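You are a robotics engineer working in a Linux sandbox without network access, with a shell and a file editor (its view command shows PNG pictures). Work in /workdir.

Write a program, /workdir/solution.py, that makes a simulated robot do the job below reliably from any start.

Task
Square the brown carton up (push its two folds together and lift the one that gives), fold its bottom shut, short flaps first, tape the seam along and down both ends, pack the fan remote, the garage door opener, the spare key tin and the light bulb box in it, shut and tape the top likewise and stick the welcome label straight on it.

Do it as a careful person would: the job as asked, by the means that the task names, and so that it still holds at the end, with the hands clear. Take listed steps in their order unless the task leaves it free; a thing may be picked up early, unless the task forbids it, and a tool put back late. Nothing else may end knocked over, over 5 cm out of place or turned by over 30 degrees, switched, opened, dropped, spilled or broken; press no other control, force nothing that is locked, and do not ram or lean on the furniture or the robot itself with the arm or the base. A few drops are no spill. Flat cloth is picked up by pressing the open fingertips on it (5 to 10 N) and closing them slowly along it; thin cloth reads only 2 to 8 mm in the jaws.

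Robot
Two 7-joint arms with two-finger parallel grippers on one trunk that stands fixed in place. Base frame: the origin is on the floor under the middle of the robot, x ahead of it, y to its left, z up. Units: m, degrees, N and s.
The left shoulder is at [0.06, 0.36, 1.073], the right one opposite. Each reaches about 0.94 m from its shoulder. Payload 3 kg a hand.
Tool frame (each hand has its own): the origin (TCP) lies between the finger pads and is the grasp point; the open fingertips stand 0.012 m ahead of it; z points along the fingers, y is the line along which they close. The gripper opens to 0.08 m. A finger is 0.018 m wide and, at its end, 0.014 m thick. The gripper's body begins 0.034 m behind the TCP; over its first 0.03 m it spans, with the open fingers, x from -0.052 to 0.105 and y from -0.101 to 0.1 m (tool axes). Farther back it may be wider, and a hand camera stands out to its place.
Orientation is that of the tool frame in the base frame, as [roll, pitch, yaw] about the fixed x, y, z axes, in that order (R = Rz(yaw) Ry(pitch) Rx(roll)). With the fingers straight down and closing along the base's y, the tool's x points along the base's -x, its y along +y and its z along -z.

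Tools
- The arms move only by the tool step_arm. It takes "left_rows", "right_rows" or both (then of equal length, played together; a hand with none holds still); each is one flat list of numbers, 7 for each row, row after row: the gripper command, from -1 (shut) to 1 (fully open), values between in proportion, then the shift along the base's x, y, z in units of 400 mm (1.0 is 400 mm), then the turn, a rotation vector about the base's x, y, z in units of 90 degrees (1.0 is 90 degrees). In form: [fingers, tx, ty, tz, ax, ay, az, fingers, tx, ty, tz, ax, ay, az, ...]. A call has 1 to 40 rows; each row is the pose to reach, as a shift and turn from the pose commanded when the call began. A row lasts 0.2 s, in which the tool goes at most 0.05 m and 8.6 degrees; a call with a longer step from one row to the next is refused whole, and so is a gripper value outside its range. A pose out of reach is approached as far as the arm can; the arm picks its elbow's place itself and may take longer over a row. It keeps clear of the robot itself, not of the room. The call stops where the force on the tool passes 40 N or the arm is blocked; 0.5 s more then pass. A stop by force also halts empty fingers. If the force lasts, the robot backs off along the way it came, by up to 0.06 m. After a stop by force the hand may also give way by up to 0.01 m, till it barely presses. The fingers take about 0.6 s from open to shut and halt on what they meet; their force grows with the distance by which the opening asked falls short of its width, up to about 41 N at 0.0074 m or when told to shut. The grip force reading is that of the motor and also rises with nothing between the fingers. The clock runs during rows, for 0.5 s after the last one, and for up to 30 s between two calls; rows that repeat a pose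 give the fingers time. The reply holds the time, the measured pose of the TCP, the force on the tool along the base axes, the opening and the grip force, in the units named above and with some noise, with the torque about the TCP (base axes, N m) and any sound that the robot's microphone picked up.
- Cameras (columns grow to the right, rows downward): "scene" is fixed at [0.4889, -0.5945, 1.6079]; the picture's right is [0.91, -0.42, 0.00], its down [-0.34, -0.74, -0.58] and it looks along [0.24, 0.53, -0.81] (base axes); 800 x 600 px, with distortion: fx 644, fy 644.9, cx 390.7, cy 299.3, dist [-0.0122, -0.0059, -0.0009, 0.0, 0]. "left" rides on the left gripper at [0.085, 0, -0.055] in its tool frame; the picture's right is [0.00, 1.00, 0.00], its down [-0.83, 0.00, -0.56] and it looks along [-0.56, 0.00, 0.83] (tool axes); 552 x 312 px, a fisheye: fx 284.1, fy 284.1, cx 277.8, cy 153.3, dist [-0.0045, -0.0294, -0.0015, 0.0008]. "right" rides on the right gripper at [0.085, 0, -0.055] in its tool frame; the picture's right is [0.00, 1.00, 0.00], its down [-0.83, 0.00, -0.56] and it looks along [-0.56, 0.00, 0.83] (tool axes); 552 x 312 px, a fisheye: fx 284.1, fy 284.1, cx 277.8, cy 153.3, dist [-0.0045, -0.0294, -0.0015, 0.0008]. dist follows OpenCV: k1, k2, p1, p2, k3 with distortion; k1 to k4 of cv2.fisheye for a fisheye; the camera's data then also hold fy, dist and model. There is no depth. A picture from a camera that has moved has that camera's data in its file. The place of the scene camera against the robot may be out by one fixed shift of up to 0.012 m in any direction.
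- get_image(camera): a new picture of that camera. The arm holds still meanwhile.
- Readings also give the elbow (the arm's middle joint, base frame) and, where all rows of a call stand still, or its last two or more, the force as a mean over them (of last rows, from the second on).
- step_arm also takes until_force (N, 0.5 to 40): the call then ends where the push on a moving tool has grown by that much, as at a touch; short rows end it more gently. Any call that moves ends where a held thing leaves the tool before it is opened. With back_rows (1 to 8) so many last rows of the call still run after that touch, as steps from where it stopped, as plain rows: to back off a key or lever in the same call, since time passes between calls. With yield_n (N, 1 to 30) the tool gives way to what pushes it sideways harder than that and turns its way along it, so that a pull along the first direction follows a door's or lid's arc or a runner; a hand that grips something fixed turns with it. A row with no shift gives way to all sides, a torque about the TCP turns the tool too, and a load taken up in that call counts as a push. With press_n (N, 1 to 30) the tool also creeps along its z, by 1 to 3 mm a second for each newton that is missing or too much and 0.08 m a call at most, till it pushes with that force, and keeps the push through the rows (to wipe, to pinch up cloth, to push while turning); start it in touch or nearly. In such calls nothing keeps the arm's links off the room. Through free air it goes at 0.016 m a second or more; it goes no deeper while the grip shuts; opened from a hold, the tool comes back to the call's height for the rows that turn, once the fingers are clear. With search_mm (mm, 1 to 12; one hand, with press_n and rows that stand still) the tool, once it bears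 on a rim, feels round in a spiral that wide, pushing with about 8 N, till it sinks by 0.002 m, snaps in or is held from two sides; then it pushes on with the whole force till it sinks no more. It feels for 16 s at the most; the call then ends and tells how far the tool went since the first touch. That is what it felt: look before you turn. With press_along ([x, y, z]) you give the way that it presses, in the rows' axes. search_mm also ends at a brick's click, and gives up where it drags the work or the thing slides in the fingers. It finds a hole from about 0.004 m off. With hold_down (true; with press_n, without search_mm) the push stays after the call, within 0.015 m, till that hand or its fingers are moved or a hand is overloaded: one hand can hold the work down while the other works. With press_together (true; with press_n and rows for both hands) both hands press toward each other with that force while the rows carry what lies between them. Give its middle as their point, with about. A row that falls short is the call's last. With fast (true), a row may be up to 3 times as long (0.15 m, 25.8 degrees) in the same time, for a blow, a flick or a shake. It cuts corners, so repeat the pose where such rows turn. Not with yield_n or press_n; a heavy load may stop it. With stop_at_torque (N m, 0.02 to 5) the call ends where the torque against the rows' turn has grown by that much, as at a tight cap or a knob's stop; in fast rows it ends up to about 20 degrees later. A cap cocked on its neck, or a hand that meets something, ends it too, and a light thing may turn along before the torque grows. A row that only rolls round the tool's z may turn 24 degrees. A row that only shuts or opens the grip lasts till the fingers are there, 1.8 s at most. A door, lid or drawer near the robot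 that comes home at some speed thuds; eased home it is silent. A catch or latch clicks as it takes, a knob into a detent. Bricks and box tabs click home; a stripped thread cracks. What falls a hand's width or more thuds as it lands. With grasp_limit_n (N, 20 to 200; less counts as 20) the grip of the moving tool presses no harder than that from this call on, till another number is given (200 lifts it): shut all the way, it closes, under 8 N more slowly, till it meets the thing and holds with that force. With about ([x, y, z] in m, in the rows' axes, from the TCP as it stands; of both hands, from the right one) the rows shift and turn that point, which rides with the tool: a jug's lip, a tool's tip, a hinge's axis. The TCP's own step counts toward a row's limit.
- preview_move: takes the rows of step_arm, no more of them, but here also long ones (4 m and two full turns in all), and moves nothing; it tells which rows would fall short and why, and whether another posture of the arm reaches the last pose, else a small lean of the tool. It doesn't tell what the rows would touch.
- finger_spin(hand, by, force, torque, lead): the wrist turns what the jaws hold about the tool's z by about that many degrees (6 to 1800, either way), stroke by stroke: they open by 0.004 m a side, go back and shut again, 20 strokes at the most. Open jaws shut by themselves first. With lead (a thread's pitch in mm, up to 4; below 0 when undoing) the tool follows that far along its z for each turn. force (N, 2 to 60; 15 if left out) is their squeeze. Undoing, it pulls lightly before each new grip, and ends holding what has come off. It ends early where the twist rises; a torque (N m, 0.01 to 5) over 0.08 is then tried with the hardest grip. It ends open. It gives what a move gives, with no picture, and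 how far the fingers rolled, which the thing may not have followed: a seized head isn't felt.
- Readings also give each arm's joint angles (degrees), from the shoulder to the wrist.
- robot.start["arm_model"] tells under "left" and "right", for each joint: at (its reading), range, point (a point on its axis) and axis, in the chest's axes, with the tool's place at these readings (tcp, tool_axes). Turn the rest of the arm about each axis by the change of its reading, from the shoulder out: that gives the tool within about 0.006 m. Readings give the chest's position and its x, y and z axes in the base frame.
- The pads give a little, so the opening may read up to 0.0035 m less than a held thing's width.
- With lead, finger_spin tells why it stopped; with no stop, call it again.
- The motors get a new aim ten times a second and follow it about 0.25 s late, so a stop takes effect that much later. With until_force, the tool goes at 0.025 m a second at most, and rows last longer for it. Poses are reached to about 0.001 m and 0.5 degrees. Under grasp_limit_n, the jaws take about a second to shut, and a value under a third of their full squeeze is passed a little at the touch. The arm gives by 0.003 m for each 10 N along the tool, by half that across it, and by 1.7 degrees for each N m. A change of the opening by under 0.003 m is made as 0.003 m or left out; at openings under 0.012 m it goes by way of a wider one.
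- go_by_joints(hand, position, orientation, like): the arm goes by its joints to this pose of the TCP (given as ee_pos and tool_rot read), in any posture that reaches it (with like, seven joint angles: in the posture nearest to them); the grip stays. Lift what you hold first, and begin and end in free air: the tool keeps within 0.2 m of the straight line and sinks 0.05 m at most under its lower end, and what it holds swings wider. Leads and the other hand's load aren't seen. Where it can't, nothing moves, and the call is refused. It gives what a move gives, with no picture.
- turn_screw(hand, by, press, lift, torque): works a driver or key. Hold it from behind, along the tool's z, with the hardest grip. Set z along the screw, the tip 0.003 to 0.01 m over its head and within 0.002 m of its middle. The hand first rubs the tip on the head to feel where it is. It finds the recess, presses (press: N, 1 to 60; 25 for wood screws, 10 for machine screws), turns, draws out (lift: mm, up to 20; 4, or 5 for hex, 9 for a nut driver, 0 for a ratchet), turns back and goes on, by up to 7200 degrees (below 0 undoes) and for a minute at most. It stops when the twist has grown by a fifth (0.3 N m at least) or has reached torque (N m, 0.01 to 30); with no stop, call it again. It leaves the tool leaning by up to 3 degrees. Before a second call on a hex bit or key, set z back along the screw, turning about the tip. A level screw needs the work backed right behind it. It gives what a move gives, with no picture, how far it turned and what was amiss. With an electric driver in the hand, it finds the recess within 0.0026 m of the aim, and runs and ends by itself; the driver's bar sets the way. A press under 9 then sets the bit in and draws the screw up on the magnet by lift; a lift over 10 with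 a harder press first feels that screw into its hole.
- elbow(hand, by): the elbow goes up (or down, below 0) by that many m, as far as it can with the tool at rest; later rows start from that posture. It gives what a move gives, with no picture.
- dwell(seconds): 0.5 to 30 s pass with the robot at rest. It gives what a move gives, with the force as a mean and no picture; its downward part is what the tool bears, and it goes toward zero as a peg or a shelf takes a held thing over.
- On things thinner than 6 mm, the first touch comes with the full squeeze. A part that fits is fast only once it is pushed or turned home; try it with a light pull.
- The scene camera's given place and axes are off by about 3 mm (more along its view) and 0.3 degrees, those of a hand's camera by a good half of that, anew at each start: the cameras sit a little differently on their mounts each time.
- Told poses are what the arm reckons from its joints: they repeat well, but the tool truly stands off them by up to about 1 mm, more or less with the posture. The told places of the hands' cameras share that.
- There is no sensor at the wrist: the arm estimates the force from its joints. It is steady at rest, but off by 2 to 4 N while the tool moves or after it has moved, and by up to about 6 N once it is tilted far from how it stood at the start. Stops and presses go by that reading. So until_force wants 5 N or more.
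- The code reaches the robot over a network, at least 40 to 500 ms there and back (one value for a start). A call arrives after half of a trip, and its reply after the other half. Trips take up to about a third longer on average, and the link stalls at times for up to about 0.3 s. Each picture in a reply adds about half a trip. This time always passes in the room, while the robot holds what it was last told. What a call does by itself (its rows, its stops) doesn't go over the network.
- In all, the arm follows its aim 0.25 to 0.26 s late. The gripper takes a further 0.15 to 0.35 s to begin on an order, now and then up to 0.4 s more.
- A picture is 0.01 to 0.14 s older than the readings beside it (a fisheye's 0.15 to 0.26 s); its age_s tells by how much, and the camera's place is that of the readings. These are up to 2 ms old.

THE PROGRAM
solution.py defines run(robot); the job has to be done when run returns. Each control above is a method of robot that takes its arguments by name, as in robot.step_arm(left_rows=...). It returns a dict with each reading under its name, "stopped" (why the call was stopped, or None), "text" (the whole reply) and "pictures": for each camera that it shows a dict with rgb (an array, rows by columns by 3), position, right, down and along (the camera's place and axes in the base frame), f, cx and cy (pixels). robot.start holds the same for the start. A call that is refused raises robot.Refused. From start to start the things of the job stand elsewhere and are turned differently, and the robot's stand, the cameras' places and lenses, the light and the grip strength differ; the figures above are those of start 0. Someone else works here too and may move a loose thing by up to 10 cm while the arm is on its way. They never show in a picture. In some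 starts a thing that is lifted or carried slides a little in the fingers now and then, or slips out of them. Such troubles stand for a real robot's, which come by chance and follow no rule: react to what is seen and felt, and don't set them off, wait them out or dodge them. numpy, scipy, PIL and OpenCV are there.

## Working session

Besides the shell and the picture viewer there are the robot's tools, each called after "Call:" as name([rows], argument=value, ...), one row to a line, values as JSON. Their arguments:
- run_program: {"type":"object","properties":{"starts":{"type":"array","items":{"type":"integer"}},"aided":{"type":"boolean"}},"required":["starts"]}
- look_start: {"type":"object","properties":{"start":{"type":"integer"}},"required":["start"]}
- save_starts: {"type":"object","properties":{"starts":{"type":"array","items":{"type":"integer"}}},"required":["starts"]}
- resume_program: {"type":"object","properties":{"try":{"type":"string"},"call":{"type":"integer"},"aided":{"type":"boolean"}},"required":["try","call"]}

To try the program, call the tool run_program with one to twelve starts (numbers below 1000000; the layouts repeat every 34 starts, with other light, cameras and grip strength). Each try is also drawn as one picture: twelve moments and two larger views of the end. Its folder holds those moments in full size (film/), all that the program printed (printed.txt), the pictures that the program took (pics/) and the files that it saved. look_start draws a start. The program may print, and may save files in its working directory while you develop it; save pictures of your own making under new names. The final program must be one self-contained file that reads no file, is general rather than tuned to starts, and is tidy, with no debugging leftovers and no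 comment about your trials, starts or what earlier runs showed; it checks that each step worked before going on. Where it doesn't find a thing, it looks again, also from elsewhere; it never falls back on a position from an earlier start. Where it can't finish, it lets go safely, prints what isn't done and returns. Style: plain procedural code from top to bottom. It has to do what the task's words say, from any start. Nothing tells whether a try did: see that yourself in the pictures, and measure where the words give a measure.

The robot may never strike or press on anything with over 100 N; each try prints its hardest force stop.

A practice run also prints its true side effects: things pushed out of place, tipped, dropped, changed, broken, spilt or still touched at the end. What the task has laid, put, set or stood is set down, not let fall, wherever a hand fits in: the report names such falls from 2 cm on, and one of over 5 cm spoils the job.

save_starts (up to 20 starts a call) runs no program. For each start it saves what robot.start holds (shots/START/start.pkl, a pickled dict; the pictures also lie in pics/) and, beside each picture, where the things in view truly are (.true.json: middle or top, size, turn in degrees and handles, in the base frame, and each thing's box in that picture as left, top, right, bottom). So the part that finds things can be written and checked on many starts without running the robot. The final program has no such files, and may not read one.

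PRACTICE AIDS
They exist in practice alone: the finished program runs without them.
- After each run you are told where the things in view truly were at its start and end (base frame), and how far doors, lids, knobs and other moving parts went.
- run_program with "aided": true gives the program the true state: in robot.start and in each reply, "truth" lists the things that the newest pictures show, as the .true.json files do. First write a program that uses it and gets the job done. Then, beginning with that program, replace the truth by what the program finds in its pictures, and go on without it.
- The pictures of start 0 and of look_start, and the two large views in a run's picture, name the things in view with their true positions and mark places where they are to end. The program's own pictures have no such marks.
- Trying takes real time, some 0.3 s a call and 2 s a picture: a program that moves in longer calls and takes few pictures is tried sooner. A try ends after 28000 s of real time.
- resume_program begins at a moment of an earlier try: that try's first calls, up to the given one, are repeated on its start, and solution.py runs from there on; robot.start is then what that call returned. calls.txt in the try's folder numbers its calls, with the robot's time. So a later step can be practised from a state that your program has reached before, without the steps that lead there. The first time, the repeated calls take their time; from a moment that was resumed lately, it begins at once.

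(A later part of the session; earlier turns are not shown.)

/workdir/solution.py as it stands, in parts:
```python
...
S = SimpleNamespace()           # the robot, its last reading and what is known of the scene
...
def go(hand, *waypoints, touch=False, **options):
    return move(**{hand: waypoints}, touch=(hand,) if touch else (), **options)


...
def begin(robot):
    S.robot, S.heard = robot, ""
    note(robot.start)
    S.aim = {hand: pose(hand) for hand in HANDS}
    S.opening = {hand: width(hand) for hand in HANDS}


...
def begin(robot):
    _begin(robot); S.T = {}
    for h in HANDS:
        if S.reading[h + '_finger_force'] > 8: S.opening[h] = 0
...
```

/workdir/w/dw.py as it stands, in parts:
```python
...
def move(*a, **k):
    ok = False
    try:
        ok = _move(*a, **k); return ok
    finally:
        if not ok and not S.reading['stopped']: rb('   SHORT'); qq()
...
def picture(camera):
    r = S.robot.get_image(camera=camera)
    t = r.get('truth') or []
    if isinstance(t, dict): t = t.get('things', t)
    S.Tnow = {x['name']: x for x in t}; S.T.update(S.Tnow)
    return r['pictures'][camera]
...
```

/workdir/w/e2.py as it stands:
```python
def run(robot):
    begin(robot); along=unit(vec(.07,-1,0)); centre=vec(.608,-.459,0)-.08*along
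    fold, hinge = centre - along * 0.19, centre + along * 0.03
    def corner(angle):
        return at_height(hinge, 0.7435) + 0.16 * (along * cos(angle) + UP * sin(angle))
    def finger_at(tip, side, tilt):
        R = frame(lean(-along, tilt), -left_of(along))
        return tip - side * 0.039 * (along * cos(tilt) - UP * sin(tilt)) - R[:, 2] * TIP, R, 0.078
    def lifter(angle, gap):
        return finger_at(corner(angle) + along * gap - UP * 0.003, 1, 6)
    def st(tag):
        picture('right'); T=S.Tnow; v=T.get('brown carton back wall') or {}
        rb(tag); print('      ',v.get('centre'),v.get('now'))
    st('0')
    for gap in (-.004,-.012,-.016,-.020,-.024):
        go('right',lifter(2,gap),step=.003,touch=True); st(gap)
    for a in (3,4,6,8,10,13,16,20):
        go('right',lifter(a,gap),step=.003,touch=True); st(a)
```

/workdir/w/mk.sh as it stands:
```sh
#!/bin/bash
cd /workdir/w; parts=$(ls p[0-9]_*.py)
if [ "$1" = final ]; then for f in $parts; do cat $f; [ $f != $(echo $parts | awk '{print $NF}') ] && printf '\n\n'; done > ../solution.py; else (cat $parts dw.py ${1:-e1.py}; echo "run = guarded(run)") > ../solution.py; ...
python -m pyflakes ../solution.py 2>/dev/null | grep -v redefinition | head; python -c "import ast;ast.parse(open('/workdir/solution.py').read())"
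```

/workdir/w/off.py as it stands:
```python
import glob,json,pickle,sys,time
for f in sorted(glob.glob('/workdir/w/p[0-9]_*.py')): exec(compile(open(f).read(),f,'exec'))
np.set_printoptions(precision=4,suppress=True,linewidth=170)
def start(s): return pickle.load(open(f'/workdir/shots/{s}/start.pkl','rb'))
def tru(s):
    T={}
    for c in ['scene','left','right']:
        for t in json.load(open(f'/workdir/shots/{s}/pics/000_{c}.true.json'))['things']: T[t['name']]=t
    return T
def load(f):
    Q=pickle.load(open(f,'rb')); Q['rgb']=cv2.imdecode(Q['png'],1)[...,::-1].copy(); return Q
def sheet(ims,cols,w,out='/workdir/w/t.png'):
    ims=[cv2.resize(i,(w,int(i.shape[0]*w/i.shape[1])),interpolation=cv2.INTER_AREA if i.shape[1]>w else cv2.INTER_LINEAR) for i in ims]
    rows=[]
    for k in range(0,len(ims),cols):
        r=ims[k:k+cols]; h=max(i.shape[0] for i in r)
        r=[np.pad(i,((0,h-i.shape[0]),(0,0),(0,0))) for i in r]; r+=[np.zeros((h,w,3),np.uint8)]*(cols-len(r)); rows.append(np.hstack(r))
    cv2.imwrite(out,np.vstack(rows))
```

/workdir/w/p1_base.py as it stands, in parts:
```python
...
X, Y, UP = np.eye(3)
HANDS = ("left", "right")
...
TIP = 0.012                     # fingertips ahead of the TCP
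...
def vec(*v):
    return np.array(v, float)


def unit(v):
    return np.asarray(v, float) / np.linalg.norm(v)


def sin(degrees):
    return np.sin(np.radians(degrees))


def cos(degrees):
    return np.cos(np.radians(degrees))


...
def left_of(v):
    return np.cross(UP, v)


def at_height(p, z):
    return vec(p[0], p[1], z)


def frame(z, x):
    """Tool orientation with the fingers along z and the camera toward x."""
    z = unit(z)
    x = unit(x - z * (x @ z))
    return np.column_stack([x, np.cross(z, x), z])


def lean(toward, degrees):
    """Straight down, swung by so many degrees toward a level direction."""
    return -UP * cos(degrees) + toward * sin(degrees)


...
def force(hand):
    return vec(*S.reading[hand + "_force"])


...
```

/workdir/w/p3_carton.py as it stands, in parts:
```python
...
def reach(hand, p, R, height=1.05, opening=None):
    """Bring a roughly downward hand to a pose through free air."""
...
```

Call:
resume_program(try="063_start24", call=41, aided=true)

```text
start 24: the program ran to its end; ended at 111 s after 27 calls; force stops 0; side effects: ho carton is still touched; ho carton right is still touched; ho carton left is still touched; picture: runs/064_start24/film.png
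truly, at the start (base frame, m): brown carton middle [0.585, -0.237, 0.742], turned -2.0 degrees; fan remote middle [0.53, 0.005, 0.75], turned -5.0 degrees; brown carton inside top [0.583, -0.281, 0.823], turned -2.0 degrees; garage door opener middle [0.524, 0.133, 0.75], turned -179.0 degrees; spare key tin middle [0.649, -0.057, 0.752], turned 13.0 degrees; light bulb box middle [0.623, 0.114, 0.759], turned 109.0 degrees; welcome label middle [0.769, 0.037, 0.815], turned -119.0 degrees; brown carton left wall middle [0.555, -0.235, 0.748], turned to 2.0 degrees (shut 90.0, open 0.0); brown carton left bottom flap middle [0.551, -0.323, 0.748], turned to 0.0 degrees (shut 90.0, open 0.0); brown carton front bottom flap middle [0.581, -0.328, 0.742], turned to 0.0 degrees (shut 90.0, open 0.0); brown carton left top flap middle [0.559, -0.148, 0.748], turned to 0.0 degrees (shut 90.0, open 0.0); brown carton front top flap middle [0.589, -0.145, 0.742], turned to 0.0 degrees (shut 90.0, open 0.0); label feeder middle [0.791, 0.024, 0.777], turned -119.0 degrees; globe bulb middle [0.53, 0.388, 0.772], turned -90.0 degrees; brown carton back wall middle [0.745, -0.243, 0.751], turned to 178.0 degrees (shut 90.0, open 0.0); brown carton back bottom flap middle [0.741, -0.335, 0.751], turned to 0.0 degrees (shut 90.0, open 0.0)
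truly, at the end (base frame, m): brown carton middle [0.597, -0.285, 0.757], turned -86.0 degrees; fan remote middle [0.53, 0.005, 0.75], turned -5.0 degrees; brown carton inside top [0.552, -0.276, 0.838], turned -86.0 degrees; garage door opener middle [0.524, 0.133, 0.75], turned -179.0 degrees; spare key tin middle [0.649, -0.057, 0.752], turned 13.0 degrees; light bulb box middle [0.623, 0.114, 0.759], turned 109.0 degrees; welcome label middle [0.769, 0.037, 0.815], turned -119.0 degrees; brown carton right wall middle [0.609, -0.473, 0.787], turned to 2.0 degrees (shut 90.0, open 0.0); brown carton back wall middle [0.607, -0.442, 0.79], turned to 178.0 degrees (shut 90.0, open 0.0); brown carton left wall middle [0.595, -0.255, 0.76], turned to 2.0 degrees (shut 90.0, open 0.0); brown carton right top flap middle [0.696, -0.467, 0.787], turned to -0.0 degrees (shut 90.0, open 0.0); brown carton right bottom flap middle [0.521, -0.478, 0.787], turned to -0.0 degrees (shut 90.0, open 0.0); brown carton back top flap middle [0.698, -0.436, 0.79], turned to 0.0 degrees (shut 90.0, open 0.0); brown carton back bottom flap middle [0.516, -0.448, 0.789], turned to 0.4 degrees (shut 90.0, open 0.0); brown carton left top flap middle [0.683, -0.249, 0.76], turned to 0.0 degrees (shut 90.0, open 0.0); brown carton left bottom flap middle [0.508, -0.26, 0.76], turned to 0.0 degrees (shut 90.0, open 0.0)
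truly, parts that move: brown carton left wall turns from 90 (shut) to 0 (open) degrees: 2 at the start, 2 to 2 on the way, 2 at the end; brown carton left bottom flap turns from 90 (shut) to 0 (open) degrees: 0 at the start, 0 to 0 on the way, 0 at the end; brown carton front bottom flap turns from 90 (shut) to 0 (open) degrees: 0 at the start, 0 to 0.1 on the way, 0.1 at the end; brown carton left top flap turns from 90 (shut) to 0 (open) degrees: 0 at the start, 0 to 0 on the way, 0 at the end; brown carton front top flap turns from 90 (shut) to 0 (open) degrees: 0 at the start, 0 to 0.1 on the way, 0.1 at the end; brown carton back wall turns from 90 (shut) to 0 (open) degrees: 178 at the start, 178 to 178 on the way, 178 at the end; brown carton back bottom flap turns from 90 (shut) to 0 (open) degrees: 0 at the start, 0 to 0.4 on the way, 0.4 at the end; brown carton back top flap turns from 90 (shut) to 0 (open) degrees: 0 at the start, 0 to 0 on the way, 0 at the end
8.0
16 t109 |l [0.591, -0.169, 0.754] F[-1.5, 22.8, 3.5] w0.04 |r [0.612, -0.514, 0.803] F[3.8, -26.7, 1.4] w0.0801
       [0.607, -0.444, 0.781] 178.0
20 t111 |l [0.591, -0.168, 0.754] F[-2.1, 24.7, 4.2] w0.04 |r [0.611, -0.512, 0.815] F[3.1, -27.1, 2.6] w0.0801
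       [0.607, -0.442, 0.79] 178.0
```

```bash
cd /workdir; cat > w/pr.sh <<'E'
#!/bin/bash
# print the non-blank printed lines of a run (default: last)
d=$(ls -d /workdir/runs/${1:-*}* | tail -1); grep -v '^\s*$' $d/printed.txt | cut -c1-${W:-190}
E
chmod +x w/pr.sh; w/pr.sh
```

```text
0 t88 |l [0.588, -0.178, 0.754] F[1.1, 0.2, -0.8] w0.04 |r [0.613, -0.535, 0.762] F[0.3, 0.3, -0.6] w0.0798
       [0.608, -0.459, 0.751] 178.0
-0.004 t90 |l [0.588, -0.178, 0.754] F[1.0, 0.3, -1.3] w0.04 |r [0.614, -0.527, 0.762] F[0.5, -2.9, -0.4] w0.0801
       [0.608, -0.456, 0.751] 178.0
-0.012 t92 |l [0.589, -0.175, 0.754] F[0.2, 8.3, 0.3] w0.04 |r [0.612, -0.524, 0.762] F[2.1, -10.9, 0.1] w0.0801
       [0.607, -0.453, 0.752] 178.0
-0.016 t94 |l [0.59, -0.173, 0.754] F[-0.2, 12.2, 0.9] w0.04 |r [0.612, -0.522, 0.763] F[2.0, -14.1, -0.2] w0.0801
       [0.607, -0.451, 0.752] 178.0
-0.02 t95 |l [0.59, -0.172, 0.754] F[-0.8, 15.9, 2.3] w0.04 |r [0.612, -0.52, 0.763] F[1.6, -17.4, -0.3] w0.0801
       [0.607, -0.45, 0.753] 178.0
-0.024 t97 |l [0.591, -0.17, 0.754] F[-1.3, 19.3, 2.9] w0.04 |r [0.612, -0.518, 0.764] F[3.0, -22.8, -0.7] w0.0801
       [0.607, -0.448, 0.753] 178.0
3 t98 |l [0.591, -0.17, 0.754] F[-1.4, 20.3, 3.4] w0.04 |r [0.611, -0.518, 0.766] F[3.4, -20.9, -1.9] w0.0801
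       [0.607, -0.448, 0.755] 178.0
4 t100 |l [0.591, -0.17, 0.754] F[-0.9, 19.9, 2.5] w0.04 |r [0.612, -0.518, 0.77] F[2.6, -20.9, -1.9] w0.0801
       [0.607, -0.447, 0.757] 178.0
6 t102 |l [0.591, -0.17, 0.754] F[-1.6, 20.7, 3.3] w0.04 |r [0.612, -0.518, 0.775] F[2.9, -21.9, -0.1] w0.0801
       [0.607, -0.447, 0.761] 178.0
8 t103 |l [0.591, -0.169, 0.754] F[-1.6, 21.4, 3.4] w0.04 |r [0.611, -0.517, 0.78] F[2.9, -21.6, -0.5] w0.0801
       [0.607, -0.447, 0.765] 178.0
10 t105 |l [0.591, -0.169, 0.754] F[-1.5, 21.8, 3.5] w0.04 |r [0.612, -0.517, 0.786] F[3.1, -23.6, -0.4] w0.0801
       [0.607, -0.446, 0.769] 178.0
13 t107 |l [0.591, -0.169, 0.754] F[-1.7, 22.4, 4.1] w0.04 |r [0.611, -0.516, 0.795] F[1.9, -25.2, 0.6] w0.0801
       [0.607, -0.445, 0.775] 178.0
16 t109 |l [0.591, -0.169, 0.754] F[-1.5, 22.8, 3.5] w0.04 |r [0.612, -0.514, 0.803] F[3.8, -26.7, 1.4] w0.0801
       [0.607, -0.444, 0.781] 178.0
20 t111 |l [0.591, -0.168, 0.754] F[-2.1, 24.7, 4.2] w0.04 |r [0.611, -0.512, 0.815] F[3.1, -27.1, 2.6] w0.0801
       [0.607, -0.442, 0.79] 178.0
```

```bash
cd /workdir; sed -n 20,48p runs/063_start30/calls.txt | awk '{printf "%s:%s:%s ",$1,$2,substr($4,1,5)}'; python - <<'E'
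exec(open('/workdir/w/off.py').read())
for f in sorted(glob.glob('runs/063_start30/v*flat*')):
    T=load(f)['truth']; print(f[-20:],{k[13:]:(v['centre'],v.get('yaw'),v.get('axis')) for k,v in T.items() if k in('brown carton','brown carton back wall','brown carton inside top')})
for s in (2,19,24,30,4,16):
    T=tru(s); print(s,{k[13:]:v.get('size') for k,v in T.items() if k.startswith('brown') and ('wall' in k or k=='brown carton')})
E
```

```text
20:26.4:step_ 21:28.7:step_ 22:34.3:step_ 23:35.6:step_ 24:38.4:step_ 25:38.5:get_i 26:42.5:step_ 27:45.0:step_ 28:47.5:step_ 29:48.5:step_ 30:49.5:step_ 31:50.4:step_ 32:51.4:step_ 33:52.3:step_ 34:53.3:step_ 35:54.2:step_ 36:62.8:step_ 37:65.1:step_ 38:66.9:step_ 39:69.5:step_ 40:71.2:step_ 41:72.8:step_ 42:81.3:dwell 43:84.7:step_ 44:85.6:step_ 45:88.8:step_ 46:88.8:get_i 47:88.9:get_i 48:89.0:get_i /v007_flat_right.pkl {'': ([0.557, -0.129, 0.742], -68.0, None), 'back wall': ([0.615, -0.277, 0.751], None, [-0.93, -0.37, 0.0])}
/v008_flat_right.pkl {'': ([0.598, -0.3, 0.742], -88.0, None), 'back wall': ([0.603, -0.46, 0.751], None, [-1.0, -0.03, 0.0])}
2 {'': [0.22, 0.101, 0.004], 'back wall': None, 'left wall': None, 'right wall': None}
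19 {'': [0.22, 0.101, 0.004], 'back wall': None, 'right wall': None}
24 {'': [0.22, 0.101, 0.004], 'left wall': None, 'back wall': None}
30 {'': [0.22, 0.101, 0.004], 'back wall': None, 'left wall': None}
4 {'': [0.22, 0.101, 0.004], 'back wall': None, 'left wall': None}
16 {'': [0.22, 0.101, 0.004], 'back wall': None, 'right wall': None, 'left wall': None}
```

```bash
cd /workdir/w; sed -i 's/along=unit(vec(.07,-1,0)); centre=vec(.608,-.459,0)-.08\*along/along=unit(vec(.03,-1,0)); centre=vec(.603,-.46,0)-.08*along/' e2.py; ./mk.sh e2.py
```

```text
(no output)
```

Call:
resume_program(try="063_start30", call=28, aided=true)

```text
start 30: the program ran to its end; ended at 62 s after 27 calls; force stops 0; side effects: ho carton is still touched; ho carton right is still touched; ho carton left is still touched; picture: runs/065_start30/film.png
truly, at the start (base frame, m): brown carton middle [0.557, -0.129, 0.742], turned -68.0 degrees; fan remote middle [0.654, 0.229, 0.75], turned 163.0 degrees; brown carton inside top [0.515, -0.145, 0.823], turned -68.0 degrees; garage door opener middle [0.499, 0.043, 0.75], turned -162.0 degrees; spare key tin middle [0.624, 0.118, 0.752], turned -24.0 degrees; light bulb box middle [0.539, 0.139, 0.759], turned -91.0 degrees; welcome label middle [0.781, 0.088, 0.815], turned -91.0 degrees; brown carton back wall middle [0.615, -0.277, 0.751], turned to 178.0 degrees (shut 90.0, open 0.0); brown carton back top flap middle [0.7, -0.244, 0.751], turned to 0.0 degrees (shut 90.0, open 0.0); brown carton back bottom flap middle [0.53, -0.311, 0.751], turned to 0.0 degrees (shut 90.0, open 0.0); red tape gun middle [0.636, -0.454, 0.769], turned 17.0 degrees; brown carton front top flap middle [0.642, -0.095, 0.742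], turned to 0.0 degrees (shut 90.0, open 0.0); brown carton left wall middle [0.546, -0.101, 0.748], turned to 2.0 degrees (shut 90.0, open 0.0); brown carton front bottom flap middle [0.472, -0.162, 0.742], turned to 0.0 degrees (shut 90.0, open 0.0); brown carton left top flap middle [0.627, -0.069, 0.748], turned to 0.0 degrees (shut 90.0, open 0.0); brown carton left bottom flap middle [0.464, -0.133, 0.748], turned to 0.0 degrees (shut 90.0, open 0.0)
truly, at the end (base frame, m): brown carton middle [0.6, -0.286, 0.758], turned -89.0 degrees; fan remote middle [0.654, 0.229, 0.75], turned 163.0 degrees; brown carton inside top [0.555, -0.275, 0.838], turned -89.0 degrees; garage door opener middle [0.499, 0.043, 0.75], turned -162.0 degrees; spare key tin middle [0.624, 0.118, 0.752], turned -24.0 degrees; light bulb box middle [0.539, 0.139, 0.759], turned -91.0 degrees; welcome label middle [0.781, 0.088, 0.815], turned -91.0 degrees; brown carton back wall middle [0.603, -0.443, 0.79], turned to 178.0 degrees (shut 90.0, open 0.0); brown carton left wall middle [0.6, -0.255, 0.76], turned to 2.0 degrees (shut 90.0, open 0.0); brown carton back top flap middle [0.694, -0.441, 0.79], turned to 0.0 degrees (shut 90.0, open 0.0); brown carton back bottom flap middle [0.512, -0.445, 0.79], turned to 0.0 degrees (shut 90.0, open 0.0); brown carton left bottom flap middle [0.512, -0.257, 0.76], turned to 0.0 degrees (shut 90.0, open 0.0); brown carton left top flap middle [0.687, -0.254, 0.76], turned to 0.0 degrees (shut 90.0, open 0.0); brown carton front bottom flap middle [0.509, -0.288, 0.757], turned to 0.0 degrees (shut 90.0, open 0.0); brown carton front top flap middle [0.691, -0.284, 0.758], turned to 0.0 degrees (shut 90.0, open 0.0); red tape gun middle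 [0.66, -0.8, 0.769], turned 0.0 degrees
truly, parts that move: brown carton back wall turns from 90 (shut) to 0 (open) degrees: 178 at the start, 178 to 178 on the way, 178 at the end; brown carton back top flap turns from 90 (shut) to 0 (open) degrees: 0 at the start, 0 to 0 on the way, 0 at the end; brown carton back bottom flap turns from 90 (shut) to 0 (open) degrees: 0 at the start, 0 to 0 on the way, 0 at the end; brown carton front top flap turns from 90 (shut) to 0 (open) degrees: 0 at the start, 0 to 0 on the way, 0 at the end; brown carton left wall turns from 90 (shut) to 0 (open) degrees: 2 at the start, 2 to 2 on the way, 2 at the end; brown carton front bottom flap turns from 90 (shut) to 0 (open) degrees: 0 at the start, 0 to 0 on the way, 0 at the end; brown carton left top flap turns from 90 (shut) to 0 (open) degrees: 0 at the start, 0 to 0 on the way, 0 at the end; brown carton left bottom flap turns from 90 (shut) to 0 (open) degrees: 0 at the start, 0 to 0 on the way, 0 at the end
8.0
16 t60 |l [0.597, -0.169, 0.753] F[0.5, 23.3, 7.0] w0.0403 |r [0.605, -0.515, 0.804] F[2.9, -27.4, 3.8] w0.0802
       [0.603, -0.445, 0.782] 178.0
20 t62 |l [0.597, -0.168, 0.753] F[0.1, 24.6, 7.5] w0.0403 |r [0.605, -0.513, 0.816] F[1.5, -30.0, 2.3] w0.0802
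       [0.603, -0.443, 0.79] 178.0
```

```bash
cd /workdir; w/pr.sh | paste - - | sed 's/  */ /g'
```

```text
0 t48 |l [0.593, -0.179, 0.753] F[4.0, -1.9, 0.3] w0.04 |r [0.606, -0.535, 0.762] F[0.0, -0.1, 1.1] w0.0798	 [0.603, -0.46, 0.751] 178.0
-0.004 t49 |l [0.593, -0.178, 0.753] F[4.1, 0.1, 1.2] w0.04 |r [0.605, -0.529, 0.762] F[0.2, -2.8, 0.1] w0.08	 [0.603, -0.457, 0.751] 178.0
-0.012 t50 |l [0.594, -0.175, 0.753] F[2.6, 8.3, 2.0] w0.0402 |r [0.606, -0.525, 0.763] F[1.2, -11.1, -0.6] w0.08	 [0.603, -0.454, 0.752] 178.0
-0.016 t51 |l [0.595, -0.174, 0.753] F[1.9, 12.7, 3.7] w0.0402 |r [0.605, -0.523, 0.764] F[2.3, -15.5, -0.9] w0.0802	 [0.603, -0.452, 0.753] 178.0
-0.02 t52 |l [0.595, -0.172, 0.753] F[1.2, 16.0, 5.2] w0.0402 |r [0.605, -0.521, 0.764] F[2.7, -21.0, -0.7] w0.0802	 [0.603, -0.45, 0.753] 178.0
-0.024 t53 |l [0.596, -0.17, 0.753] F[0.7, 19.5, 6.0] w0.0402 |r [0.605, -0.52, 0.764] F[2.6, -24.8, -0.5] w0.0802	 [0.603, -0.449, 0.753] 178.0
3 t54 |l [0.596, -0.17, 0.753] F[0.4, 20.4, 6.6] w0.0403 |r [0.605, -0.519, 0.767] F[2.6, -25.7, -1.1] w0.0802	 [0.603, -0.448, 0.755] 178.0
4 t55 |l [0.596, -0.17, 0.753] F[0.7, 20.4, 5.7] w0.0403 |r [0.604, -0.519, 0.77] F[2.6, -24.5, -1.0] w0.0802	 [0.603, -0.448, 0.757] 178.0
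6 t56 |l [0.596, -0.17, 0.753] F[0.8, 20.8, 6.2] w0.0403 |r [0.605, -0.518, 0.776] F[2.2, -23.4, 0.2] w0.0802	 [0.603, -0.448, 0.762] 178.0
8 t57 |l [0.596, -0.169, 0.753] F[0.3, 21.6, 7.1] w0.0403 |r [0.605, -0.518, 0.782] F[2.8, -24.5, 0.3] w0.0802	 [0.604, -0.447, 0.766] 178.0
10 t58 |l [0.596, -0.169, 0.753] F[0.5, 22.0, 7.0] w0.0403 |r [0.605, -0.518, 0.787] F[3.4, -25.6, 0.4] w0.0802	 [0.603, -0.447, 0.77] 178.0
13 t59 |l [0.596, -0.169, 0.753] F[0.2, 22.9, 7.3] w0.0403 |r [0.605, -0.516, 0.796] F[2.5, -26.6, 1.3] w0.0802	 [0.603, -0.446, 0.776] 178.0
16 t60 |l [0.597, -0.169, 0.753] F[0.5, 23.3, 7.0] w0.0403 |r [0.605, -0.515, 0.804] F[2.9, -27.4, 3.8] w0.0802	 [0.603, -0.445, 0.782] 178.0
20 t62 |l [0.597, -0.168, 0.753] F[0.1, 24.6, 7.5] w0.0403 |r [0.605, -0.513, 0.816] F[1.5, -30.0, 2.3] w0.0802	 [0.603, -0.443, 0.79] 178.0
```

```bash
cd /workdir/w; python - <<'E'
s=open('e2.py').read()
a=s.index("    st('0')")
s=s[:a]+'''    for a in (22,24,28,32,36,40,44,48,52,56,60):
        go('right',lifter(a,np.interp(a,[8,30],[-.024,-.010])),step=.006,touch=True); st(a)
'''
s=s.replace("begin(robot);","begin(robot); S.aim['right']=(S.aim['right'][0]+Y*.0115,S.aim['right'][1]);")
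open('e3.py','w').write(s)
E
./mk.sh e3.py; tail -1 ../runs/065_start30/calls.txt; grep -n "def run" -A28 ../runs/009_start19/solution.py | cut -c1-220 | head -60
```

```text
55 61.9 s get_image
98:def run(robot):
99-    init(robot)
100-    yw=math.radians(-84)
101-    e=A([math.cos(yw),math.sin(yw),0]); a=np.cross(UP,e)
102-    arc=lambda t:0.16*(e*math.cos(math.radians(t))+UP*math.sin(math.radians(t)))
103-    p0=S.cmd['right'][0]-arc(87.6)-UP*0.003
104-    pl=S.cmd['left'][0]
105-    path(left=[(pl-e*0.01+UP*0.02,None,None),(pl-e*0.02+UP*0.25,None,None),([0.5,0.25,1.05],DOWN,None)]); brief()
106-    snap('s0')
107-    for t0,t1 in((87.6,110),(110,130),(130,145)):
108-        path(right=[(p0+arc(t),None,None) for t in np.linspace(t0,t1,6)[1:]]); brief(t1); snap(f's{t1}')
109-    path(right=[(p0+arc(t)+UP*0.03,None,None) for t in np.linspace(145,110,8)]);
110-    p=S.cmd['right'][0]
111-    go('right',p+UP*0.08,step=0.01); brief(); snap('t3')
112-    S.r=robot.dwell(seconds=10); snap('t4')
113-    S.r=robot.dwell(seconds=30); snap('t5')
```

```bash
cd /workdir/w; python - <<'E'
s=open('e2.py').read()
a=s.index("    st('0')")
s=s[:a]+'''    go('right',lifter(2,-.024),step=.003,touch=True)
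    for a in (8,14,20,24,28,31,34,37,40,43,46,49,52,56,60):
        go('right',lifter(a,np.interp(a,[8,30],[-.024,-.010])),step=.006,touch=True); st(a)
'''
open('e3.py','w').write(s)
E
./mk.sh e3.py
```

```text
(no output)
```

Call:
resume_program(try="063_start30", call=28, aided=true)

```text
start 30: the program ran to its end; ended at 62 s after 22 calls; force stops 1, the hardest at 42 N; side effects: none; picture: runs/066_start30/film.png
truly, at the start (base frame, m): brown carton middle [0.557, -0.129, 0.742], turned -68.0 degrees; fan remote middle [0.654, 0.229, 0.75], turned 163.0 degrees; brown carton inside top [0.515, -0.145, 0.823], turned -68.0 degrees; garage door opener middle [0.499, 0.043, 0.75], turned -162.0 degrees; spare key tin middle [0.624, 0.118, 0.752], turned -24.0 degrees; light bulb box middle [0.539, 0.139, 0.759], turned -91.0 degrees; welcome label middle [0.781, 0.088, 0.815], turned -91.0 degrees; brown carton back wall middle [0.615, -0.277, 0.751], turned to 178.0 degrees (shut 90.0, open 0.0); brown carton back top flap middle [0.7, -0.244, 0.751], turned to 0.0 degrees (shut 90.0, open 0.0); brown carton back bottom flap middle [0.53, -0.311, 0.751], turned to 0.0 degrees (shut 90.0, open 0.0); red tape gun middle [0.636, -0.454, 0.769], turned 17.0 degrees; brown carton front top flap middle [0.642, -0.095, 0.742], turned to 0.0 degrees (shut 90.0, open 0.0); brown carton left wall middle [0.546, -0.101, 0.748], turned to 2.0 degrees (shut 90.0, open 0.0); brown carton front bottom flap middle [0.472, -0.162, 0.742], turned to 0.0 degrees (shut 90.0, open 0.0); brown carton left top flap middle [0.627, -0.069, 0.748], turned to 0.0 degrees (shut 90.0, open 0.0); brown carton left bottom flap middle [0.464, -0.133,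 0.748], turned to 0.0 degrees (shut 90.0, open 0.0)
truly, at the end (base frame, m): brown carton middle [0.6, -0.285, 0.742], turned -89.0 degrees; fan remote middle [0.654, 0.229, 0.75], turned 163.0 degrees; brown carton inside top [0.556, -0.287, 0.824], turned -89.0 degrees; garage door opener middle [0.499, 0.043, 0.75], turned -162.0 degrees; spare key tin middle [0.624, 0.118, 0.752], turned -24.0 degrees; light bulb box middle [0.539, 0.139, 0.759], turned -91.0 degrees; welcome label middle [0.781, 0.088, 0.815], turned -91.0 degrees; brown carton left wall middle [0.6, -0.255, 0.749], turned to 2.0 degrees (shut 90.0, open 0.0); brown carton left bottom flap middle [0.512, -0.257, 0.749], turned to 0.2 degrees (shut 90.0, open 0.0); brown carton left top flap middle [0.687, -0.253, 0.749], turned to 0.2 degrees (shut 90.0, open 0.0); brown carton back wall middle [0.604, -0.445, 0.751], turned to 178.0 degrees (shut 90.0, open 0.0); brown carton front bottom flap middle [0.509, -0.287, 0.742], turned to 0.2 degrees (shut 90.0, open 0.0); brown carton front top flap middle [0.692, -0.283, 0.742], turned to 0.2 degrees (shut 90.0, open 0.0); brown carton back top flap middle [0.696, -0.443, 0.751], turned to 0.4 degrees (shut 90.0, open 0.0); brown carton back bottom flap middle [0.513, -0.447, 0.751], turned to 0.4 degrees (shut 90.0, open 0.0); red tape gun middle [0.66, -0.8, 0.769], turned 0.0 degrees
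truly, parts that move: brown carton back wall turns from 90 (shut) to 0 (open) degrees: 178 at the start, 178 to 178 on the way, 178 at the end; brown carton back top flap turns from 90 (shut) to 0 (open) degrees: 0 at the start, 0 to 0.4 on the way, 0.4 at the end; brown carton back bottom flap turns from 90 (shut) to 0 (open) degrees: 0 at the start, 0 to 0.4 on the way, 0.4 at the end; brown carton front top flap turns from 90 (shut) to 0 (open) degrees: 0 at the start, 0 to 0.2 on the way, 0.2 at the end; brown carton left wall turns from 90 (shut) to 0 (open) degrees: 2 at the start, 2 to 2 on the way, 2 at the end; brown carton front bottom flap turns from 90 (shut) to 0 (open) degrees: 0 at the start, 0 to 0.2 on the way, 0.2 at the end; brown carton left top flap turns from 90 (shut) to 0 (open) degrees: 0 at the start, 0 to 0.2 on the way, 0.2 at the end; brown carton left bottom flap turns from 90 (shut) to 0 (open) degrees: 0 at the start, 0 to 0.2 on the way, 0.2 at the end
dings are from after the stop); the commanded pose is now the measur ['run:950', 'go:166', 'move:839', 'move:159', 'need:27']
 t62 |l [0.597, -0.166, 0.753] F[2.7, -1.6, 0.0] w0.04 |r [0.606, -0.496, 0.876] F[-0.1, -0.5, 0.6] w0.0798
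  q [32, 65, 19, 66, -23, 53, -34] [-9, 19, -6, 124, 9, 37, -22]
```

```bash
cd /workdir; w/pr.sh | paste - - | sed 's/  */ /g'
```

```text
8 t51 |l [0.596, -0.17, 0.753] F[0.3, 19.7, 3.6] w0.0403 |r [0.605, -0.518, 0.782] F[3.3, -24.0, 0.2] w0.0802	 [0.603, -0.447, 0.766] 178.0
14 t52 |l [0.596, -0.17, 0.753] F[-0.4, 20.4, 4.5] w0.0403 |r [0.605, -0.517, 0.798] F[1.2, -21.1, 0.7] w0.0802	 [0.603, -0.446, 0.777] 178.0
20 t54 |l [0.596, -0.17, 0.753] F[0.3, 19.8, 3.7] w0.0403 |r [0.606, -0.515, 0.815] F[1.0, -18.1, 1.5] w0.0802	 [0.603, -0.444, 0.789] 178.0
24 t55 |l [0.596, -0.17, 0.753] F[0.8, 18.9, 3.0] w0.0403 |r [0.605, -0.513, 0.825] F[0.2, -17.9, 1.6] w0.0802	 [0.603, -0.443, 0.796] 178.0
28 t56 |l [0.596, -0.17, 0.753] F[0.6, 19.5, 3.5] w0.0402 |r [0.605, -0.512, 0.836] F[1.6, -19.2, 3.5] w0.0802	 [0.603, -0.442, 0.804] 178.0
31 t57 |l [0.596, -0.17, 0.753] F[0.4, 19.7, 3.9] w0.0402 |r [0.605, -0.51, 0.843] F[2.6, -22.4, 3.3] w0.0802	 [0.603, -0.441, 0.81] 178.0
34 t58 |l [0.596, -0.17, 0.753] F[0.2, 20.5, 4.0] w0.0402 |r [0.605, -0.507, 0.851] F[3.3, -26.7, 4.6] w0.0802	 [0.603, -0.439, 0.815] 178.0
37 t59 |l [0.596, -0.168, 0.753] F[-1.0, 23.4, 4.9] w0.0402 |r [0.605, -0.504, 0.86] F[2.4, -29.3, 8.4] w0.0802	 [0.603, -0.436, 0.821] 178.0
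40 t60 |l [0.596, -0.168, 0.752] F[-1.2, 25.7, 5.5] w0.0402 |r [0.605, -0.501, 0.867] F[2.8, -32.1, 9.2] w0.0802	 [0.603, -0.433, 0.827] 178.0
43 t61 |l [0.597, -0.166, 0.753] F[-1.6, 28.8, 6.2] w0.0402 |r [0.606, -0.497, 0.874] F[1.5, -37.0, 10.2] w0.0802	 [0.603, -0.431, 0.832] 178.0
 STOP stopped in row 2 (right hand): the force on the tool passed its limit at 42 N (the readings are from after the stop); the commanded pose is now the me	FAILED Failed('a move of the right hand ended early (stopped in row 2 (right hand): the force on the tool passed its limit at 42 N (the readings are from after the stop); the commanded pose 
 t62 |l [0.597, -0.166, 0.753] F[2.7, -1.6, 0.0] w0.04 |r [0.606, -0.496, 0.876] F[-0.1, -0.5, 0.6] w0.0798	 q [32, 65, 19, 66, -23, 53, -34] [-9, 19, -6, 124, 9, 37, -22]
```

```bash
cd /workdir; ls runs | head -12 | tr '\n' ' '; for r in runs/00[4-7]_start19; do echo "## $r"; awk '/^def run/,0' $r/solution.py | cut -c1-200; cut -c1-230 $r/printed.txt | grep -v '^\s*$' | tail -14; done | tail -120
```

```text
002_start1 004_start1 005_start1 006_start19 007_start19 008_start19 009_start19 010_start19 011_start19 012_start19 013_start19 014_start19 ## runs/006_start19
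def run(robot):
    init(robot)
    T=truth(); c=A(T['brown carton']['centre']); c[2]=TZ; yw=math.radians(T['brown carton']['yaw'])
    e=A([math.cos(yw),math.sin(yw),0]); a=np.cross(UP,e)
    RL=frame(-UP,-e); RR=frame(-UP,e)
    pl=c-e*(0.11+0.025)+UP*0.0135; pr=c+e*(0.27+0.025)+UP*0.0135
    path(left=[(pl+UP*0.15,RL,0.0),(pl+UP*0.02,RL,0.0)],right=[(pr+UP*0.15,RR,0.0),(pr+UP*0.02,RR,0.0)])
    path(left=[(pl,RL,0.0)],right=[(pr,RR,0.0)],step=0.01); brief(); snap('s0'); pic('right','r0'); pic('left','l0')
    go('left',pl+e*0.015,step=0.01); brief()
    go('right',pr-e*0.03,step=0.004,until_force=8); brief(); snap('s1')
    h=c+e*0.11+UP*0.003
    p0=S.cmd['right'][0]; off=p0-(h+e*0.16); print(off@e,off[2])
    for t0,t1 in((0,10),(10,30),(30,60),(60,75),(75,90)):
        path(right=[(h+0.159*(e*math.cos(math.radians(t))+UP*math.sin(math.radians(t)))+off,None,None) for t in np.linspace(t0,t1,8)[1:]]); brief(t1); snap(f's{t1}')
    p=S.cmd['right'][0]
    go('right',p+e*0.02,step=0.005); brief(); snap('t1')
    go('right',p+e*0.05,step=0.005); brief(); snap('t2')
    go('right',p+e*0.05+UP*0.08,step=0.01); brief(); snap('t3')
   stopped: stopped in row 6 (right hand): the force on the tool passed its limit at 47 N (the readings are from after the stop); the commanded pose is now the measured one
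60 t15 |l [0.622, 0.001, 0.753] F[-0.4, 3.2, 1.3] w0.04 |r [0.664, -0.372, 0.882] F[-1.0, -4.7, 1.2] w0.04
  [s60] C[0.635, -0.111, 0.778] y-83.0 t20 bw=178 fbf=0 ftf=0 lbf=0 ltf=0 lw=2.1 rbf=-0 rtf=-0 rw=2
   stopped: stopped in row 3 (right hand): the force on the tool passed its limit at 52 N (the readings are from after the stop); the commanded pose is now the measured one
75 t16 |l [0.623, 0.014, 0.752] F[0.3, 0.4, -1.2] w0.04 |r [0.663, -0.347, 0.901] F[-1.6, 0.4, -2.2] w0.04
  [s75] C[0.636, -0.108, 0.742] y-84.0 t0 bbf=0.4 bw=178 fbf=0.1 ftf=0.1 lbf=0.2 ltf=0.2 lw=2 rbf=-0 rtf=-0 rw=2
90 t19 |l [0.623, 0.014, 0.752] F[-0.5, -1.0, -0.7] w0.04 |r [0.649, -0.251, 0.913] F[0.5, -2.0, -1.5] w0.04
  [s90] C[0.636, -0.108, 0.742] y-84.0 t0 bbf=0.4 btf=0.4 bw=178 fbf=0.1 ftf=0.1 lbf=0.2 ltf=0.2 lw=2 rbf=-0 rw=2
 t20 |l [0.623, 0.014, 0.752] F[-0.5, -0.9, -0.6] w0.04 |r [0.651, -0.272, 0.912] F[-1.5, 2.3, -1.2] w0.04
  [t1] C[0.636, -0.108, 0.742] y-84.0 t0 bbf=0.4 btf=0.4 bw=178 fbf=0.1 ftf=0.1 lbf=0.2 ltf=0.2 lw=2 rbf=-0 rw=2
 t22 |l [0.623, 0.014, 0.752] F[-0.8, -1.1, -0.7] w0.04 |r [0.654, -0.3, 0.912] F[0.3, 0.7, -0.8] w0.04
  [t2] C[0.636, -0.108, 0.742] y-84.0 t0 bbf=0.4 btf=0.4 bw=178 fbf=0.1 ftf=0.1 lbf=0.2 ltf=0.2 lw=2 rbf=-0 rw=2
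 t25 |l [0.623, 0.014, 0.752] F[-0.8, -1.5, -1.0] w0.04 |r [0.655, -0.301, 0.992] F[0.2, -0.5, -2.1] w0.04
  [t3] C[0.636, -0.108, 0.742] y-84.0 t0 bbf=0.4 btf=0.4 bw=178 fbf=0.1 ftf=0.1 lbf=0.2 ltf=0.2 lw=2 rw=2
## runs/007_start19
def run(robot):
    init(robot)
    c=A([0.634,-0.133,TZ]); yw=math.radians(-83)
    e=A([math.cos(yw),math.sin(yw),0]); a=np.cross(UP,e)
    pr=S.cmd['right'][0]
    for k in range(14):
        pr=pr-e*0.0012
        if not go('right',pr,hold=2): break
        brief(k)
        if abs(S.r['right_force'][1])>33: break
    snap('s1')
    for k in range(8):
        pr=pr+UP*0.002
        go('right',pr,hold=2); brief(k)
        if k%2: snap(f'u{k}')
13 t26 |l [0.62, -0.006, 0.754] F[-2.2, 16.2, 4.1] w0.04 |r [0.667, -0.399, 0.754] F[2.0, -19.9, -0.6] w0.04
  [s1] C[0.635, -0.123, 0.742] y-83.0 t0 bbf=0 bw=178 fbf=0 ftf=0 lbf=0 ltf=0 lw=2 rbf=-0
0 t27 |l [0.62, -0.005, 0.754] F[-2.2, 16.4, 4.0] w0.04 |r [0.667, -0.399, 0.756] F[2.3, -18.3, -2.2] w0.04
1 t28 |l [0.62, -0.005, 0.754] F[-2.3, 16.6, 4.1] w0.04 |r [0.667, -0.399, 0.758] F[1.7, -18.5, -1.1] w0.04
  [u1] C[0.635, -0.122, 0.742] y-83.0 t0 bbf=0 bw=176.5 fbf=0 ftf=0 lbf=0 ltf=0 lw=3.5 rbf=-0
2 t30 |l [0.62, -0.005, 0.754] F[-2.3, 16.8, 4.2] w0.04 |r [0.667, -0.399, 0.76] F[1.2, -16.6, -1.1] w0.04
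3 t31 |l [0.621, -0.005, 0.754] F[-2.2, 16.7, 4.2] w0.04 |r [0.667, -0.399, 0.762] F[0.2, -16.6, -1.5] w0.04
  [u3] C[0.635, -0.122, 0.742] y-83.0 t0 bbf=0 bw=175.2 fbf=0 ftf=0 lbf=0 ltf=0 lw=4.9 rbf=-0
4 t32 |l [0.621, -0.005, 0.754] F[-2.2, 16.7, 4.1] w0.04 |r [0.667, -0.399, 0.764] F[0.6, -14.8, -1.5] w0.04
5 t33 |l [0.621, -0.005, 0.754] F[-2.1, 16.7, 4.1] w0.04 |r [0.667, -0.398, 0.766] F[1.0, -15.6, -1.6] w0.04
  [u5] C[0.635, -0.122, 0.742] y-83.0 t0 bbf=0 bw=173.9 fbf=0 ftf=0 lbf=0 ltf=0 lw=6.1 rbf=-0
6 t35 |l [0.621, -0.005, 0.754] F[-2.0, 16.4, 3.9] w0.04 |r [0.667, -0.398, 0.768] F[1.8, -15.1, -1.3] w0.04
7 t36 |l [0.621, -0.005, 0.754] F[-2.0, 16.5, 3.9] w0.04 |r [0.667, -0.398, 0.77] F[1.8, -16.3, -1.4] w0.04
  [u7] C[0.635, -0.122, 0.742] y-83.0 t0 bbf=0 bw=172.6 fbf=0 ftf=0 lbf=0 ltf=0 lw=7.4 rbf=-0
```

```bash
cd /workdir/w; cat > e3.py <<'E'
def run(robot):
    begin(robot); along=unit(vec(.07,-1,0)); centre=vec(.608,-.459,0)-.08*along
    def ang():
        picture('right'); v=S.Tnow.get('brown carton back wall') or {}
        return v.get('now'), v.get('centre')
    def side_on(face, inward, tilt, z):
        R=frame(lean(inward,tilt),-inward)
        edge=at_height(face,z)
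        return edge-R[:,2]*TIP+R[:,0]*.009+UP*(.018*sin(abs(tilt)) if tilt>0 and 0 else 0),R,.04
    def straddle(face,z,tilt=6):
        R = frame(lean(-along, tilt), -left_of(along))
        return at_height(face,z) - 0.039 * (along * cos(tilt) - UP * sin(tilt)) - R[:, 2] * TIP, R, 0.078
    A=centre-along*.19; C=centre+along*.19
    for name,lt,lz,rt,rz in (('strad',10,.7445,None,.746),('base',0,.7415,0,.7415),('l0 r-6',0,.7415,-6,.7415),('l10 r0',10,.7445,0,.7415),('l10 r-6',10,.7445,-6,.7415),('l-6 r-6',-6,.7415,-6,.7415),('l-6 r0',-6,.7415,0,.7415)):
        L=lambda g,up=0: side_on(A-along*g,along,lt,lz+up)
        Rr=(lambda g,up=0: straddle(C+along*g,rz+up)) if rt is None else (lambda g,up=0: side_on(C+along*g,-along,rt,rz+up))
        if name in('strad','base'):
            reach('left',*L(.012,.05)[:2],height=.9,opening=.04); reach('right',*Rr(.012,.05)[:2],height=.9,opening=Rr(0)[2])
        move([L(.012,.01),L(.012),L(.003)],[Rr(.012,.01),Rr(.012),Rr(.003)],step=.01,hold=1); idle=force('left')
        out=[]
        for g in (-.003,-.006,-.009,-.012):
            move([L(g)],[Rr(g)],step=.003,touch=HANDS); F=(idle-force('left'))@along
            move([L(g)],[Rr(g,.006)],step=.003,touch=HANDS); a=ang()
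            out.append((round(F),a[0]))
            move([L(g)],[Rr(g)],step=.003,touch=HANDS)
            if a[0] and a[0]<177: break
        move([L(.012)],[Rr(.012)],step=.005); print(name,out,ang())
E
./mk.sh e3.py
```

```text
(no output)
```

Call:
resume_program(try="063_start24", call=38, aided=true)

```text
start 24: the program ran to its end; ended at 229 s after 133 calls; force stops 0; side effects: none; picture: runs/067_start24/film.png
truly, at the start (base frame, m): brown carton middle [0.585, -0.237, 0.742], turned -2.0 degrees; fan remote middle [0.53, 0.005, 0.75], turned -5.0 degrees; brown carton inside top [0.583, -0.281, 0.823], turned -2.0 degrees; garage door opener middle [0.524, 0.133, 0.75], turned -179.0 degrees; spare key tin middle [0.649, -0.057, 0.752], turned 13.0 degrees; light bulb box middle [0.623, 0.114, 0.759], turned 109.0 degrees; welcome label middle [0.769, 0.037, 0.815], turned -119.0 degrees; brown carton left wall middle [0.555, -0.235, 0.748], turned to 2.0 degrees (shut 90.0, open 0.0); brown carton left bottom flap middle [0.551, -0.323, 0.748], turned to 0.0 degrees (shut 90.0, open 0.0); brown carton front bottom flap middle [0.581, -0.328, 0.742], turned to 0.0 degrees (shut 90.0, open 0.0); brown carton left top flap middle [0.559, -0.148, 0.748], turned to 0.0 degrees (shut 90.0, open 0.0); brown carton front top flap middle [0.589, -0.145, 0.742], turned to 0.0 degrees (shut 90.0, open 0.0); label feeder middle [0.791, 0.024, 0.777], turned -119.0 degrees; globe bulb middle [0.53, 0.388, 0.772], turned -90.0 degrees; brown carton back wall middle [0.745, -0.243, 0.751], turned to 178.0 degrees (shut 90.0, open 0.0); brown carton back bottom flap middle [0.741, -0.335, 0.751], turned to 0.0 degrees (shut 90.0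, open 0.0)
truly, at the end (base frame, m): brown carton middle [0.598, -0.3, 0.742], turned -86.0 degrees; fan remote middle [0.53, 0.005, 0.75], turned -5.0 degrees; brown carton inside top [0.553, -0.303, 0.823], turned -86.0 degrees; garage door opener middle [0.524, 0.133, 0.75], turned -179.0 degrees; spare key tin middle [0.649, -0.057, 0.752], turned 13.0 degrees; light bulb box middle [0.623, 0.114, 0.759], turned 109.0 degrees; welcome label middle [0.769, 0.037, 0.815], turned -119.0 degrees; brown carton left wall middle [0.595, -0.27, 0.748], turned to 2.0 degrees (shut 90.0, open 0.0); brown carton right wall middle [0.612, -0.49, 0.745], turned to 2.0 degrees (shut 90.0, open 0.0); brown carton back wall middle [0.61, -0.46, 0.751], turned to 178.0 degrees (shut 90.0, open 0.0); brown carton right bottom flap middle [0.525, -0.496, 0.745], turned to -0.0 degrees (shut 90.0, open 0.0); brown carton left top flap middle [0.682, -0.263, 0.748], turned to 0.0 degrees (shut 90.0, open 0.0); brown carton left bottom flap middle [0.508, -0.277, 0.748], turned to 0.0 degrees (shut 90.0, open 0.0); brown carton right top flap middle [0.699, -0.483, 0.745], turned to -0.0 degrees (shut 90.0, open 0.0); brown carton back bottom flap middle [0.518, -0.466, 0.751], turned to 0.4 degrees (shut 90.0, open 0.0); brown carton front top flap middle [0.689, -0.293, 0.742], turned to 0.1 degrees (shut 90.0, open 0.0)
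truly, parts that move: brown carton left wall turns from 90 (shut) to 0 (open) degrees: 2 at the start, 2 to 5.1 on the way, 2 at the end; brown carton left bottom flap turns from 90 (shut) to 0 (open) degrees: 0 at the start, 0 to 0 on the way, 0 at the end; brown carton front bottom flap turns from 90 (shut) to 0 (open) degrees: 0 at the start, 0 to 0.1 on the way, 0.1 at the end; brown carton left top flap turns from 90 (shut) to 0 (open) degrees: 0 at the start, 0 to 0 on the way, 0 at the end; brown carton front top flap turns from 90 (shut) to 0 (open) degrees: 0 at the start, 0 to 0.1 on the way, 0.1 at the end; brown carton back wall turns from 90 (shut) to 0 (open) degrees: 178 at the start, 175 to 178 on the way, 178 at the end; brown carton back bottom flap turns from 90 (shut) to 0 (open) degrees: 0 at the start, 0 to 0.4 on the way, 0.4 at the end; brown carton back top flap turns from 90 (shut) to 0 (open) degrees: 0 at the start, 0 to 0 on the way, 0 at the end
, [0.608, -0.459, 0.751])
l10 r-6 [(8, 178.0), (14, 177.9), (20, 177.9), (27, 175.0)] (178.0, [0.609, -0.458, 0.751])
l-6 r-6 [(6, 178.0), (14, 178.0), (21, 178.0), (28, 175.4)] (178.0, [0.609, -0.459, 0.751])
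l-6 r0 [(7, 178.0), (12, 178.0), (19, 178.0), (26, 178.0)] (178.0, [0.61, -0.46, 0.751])
```

```bash
cd /workdir; w/pr.sh | sed 's/  */ /g'
```

```text
strad [(6, 178.0), (12, 178.0), (18, 177.9), (25, 175.1)] (178.0, [0.608, -0.459, 0.751])
base [(7, 178.0), (14, 178.0), (20, 175.5)] (178.0, [0.608, -0.459, 0.751])
l0 r-6 [(8, 178.0), (15, 178.0), (20, 178.0), (27, 175.0)] (178.0, [0.608, -0.458, 0.751])
l10 r0 [(5, 178.0), (11, 178.0), (16, 178.0), (23, 175.9)] (178.0, [0.608, -0.459, 0.751])
l10 r-6 [(8, 178.0), (14, 177.9), (20, 177.9), (27, 175.0)] (178.0, [0.609, -0.458, 0.751])
l-6 r-6 [(6, 178.0), (14, 178.0), (21, 178.0), (28, 175.4)] (178.0, [0.609, -0.459, 0.751])
l-6 r0 [(7, 178.0), (12, 178.0), (19, 178.0), (26, 178.0)] (178.0, [0.61, -0.46, 0.751])
```

```bash
cd /workdir/w; python - <<'E'
s=open('e3.py').read()
a=s.index("    for name,lt")
s=s[:a]+'''    last=None
    for kind,lt,lz,rt,rz in (('s',0,.7415,6,.746),('s',12,.7425,6,.746),('s',12,.7445,6,.746),('s',25,.7425,6,.746),('s',25,.7445,6,.746),('s',25,.7465,6,.746),('s',25,.7435,6,.748),('s',25,.7435,15,.748),('s',25,.7435,15,.750),('s',25,.7435,3,.7475),
                             ('o',25,.7435,0,.7415),('o',25,.7435,25,.747),('o',25,.7435,25,.749),('o',25,.7435,25,.751),('o',0,.7415,0,.7415)):
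        L=lambda g,up=0: side_on(A-along*g,along,lt,lz+up)
        Rr=(lambda g,up=0: straddle(C+along*g,rz+up,rt)) if kind=='s' else (lambda g,up=0: side_on(C+along*g,-along,rt,rz+up))
        if kind!=last:
            reach('left',*L(.012,.05)[:2],height=.9,opening=.04); reach('right',*Rr(.012,.05)[:2],height=.9,opening=Rr(0)[2])
        last=kind
        move([L(.012,.01),L(.012),L(.003)],[Rr(.012,.01),Rr(.012),Rr(.003)],step=.01,hold=1); idle=force('left')
        out=[]; move([L(-.004),L(-.004)],[Rr(-.004),Rr(-.004,.006)],step=.003,touch=HANDS)
        for g in np.arange(-.005,-.016,-.0015):
            if not move([L(g)],[Rr(g,.006)],step=.003,touch=HANDS,may_stop=True): break
            F=(idle-force('left'))@along; a=ang(); out.append((round(F),a[0]))
            if a[0] and a[0]<177 or F>31: break
        move([L(-.003),L(.012)],[Rr(-.003),Rr(.012)],step=.005); print(kind,lt,lz,rt,rz,out[-2:],ang())
'''
open('e3.py','w').write(s)
E
./mk.sh e3.py
```

```text
(no output)
```

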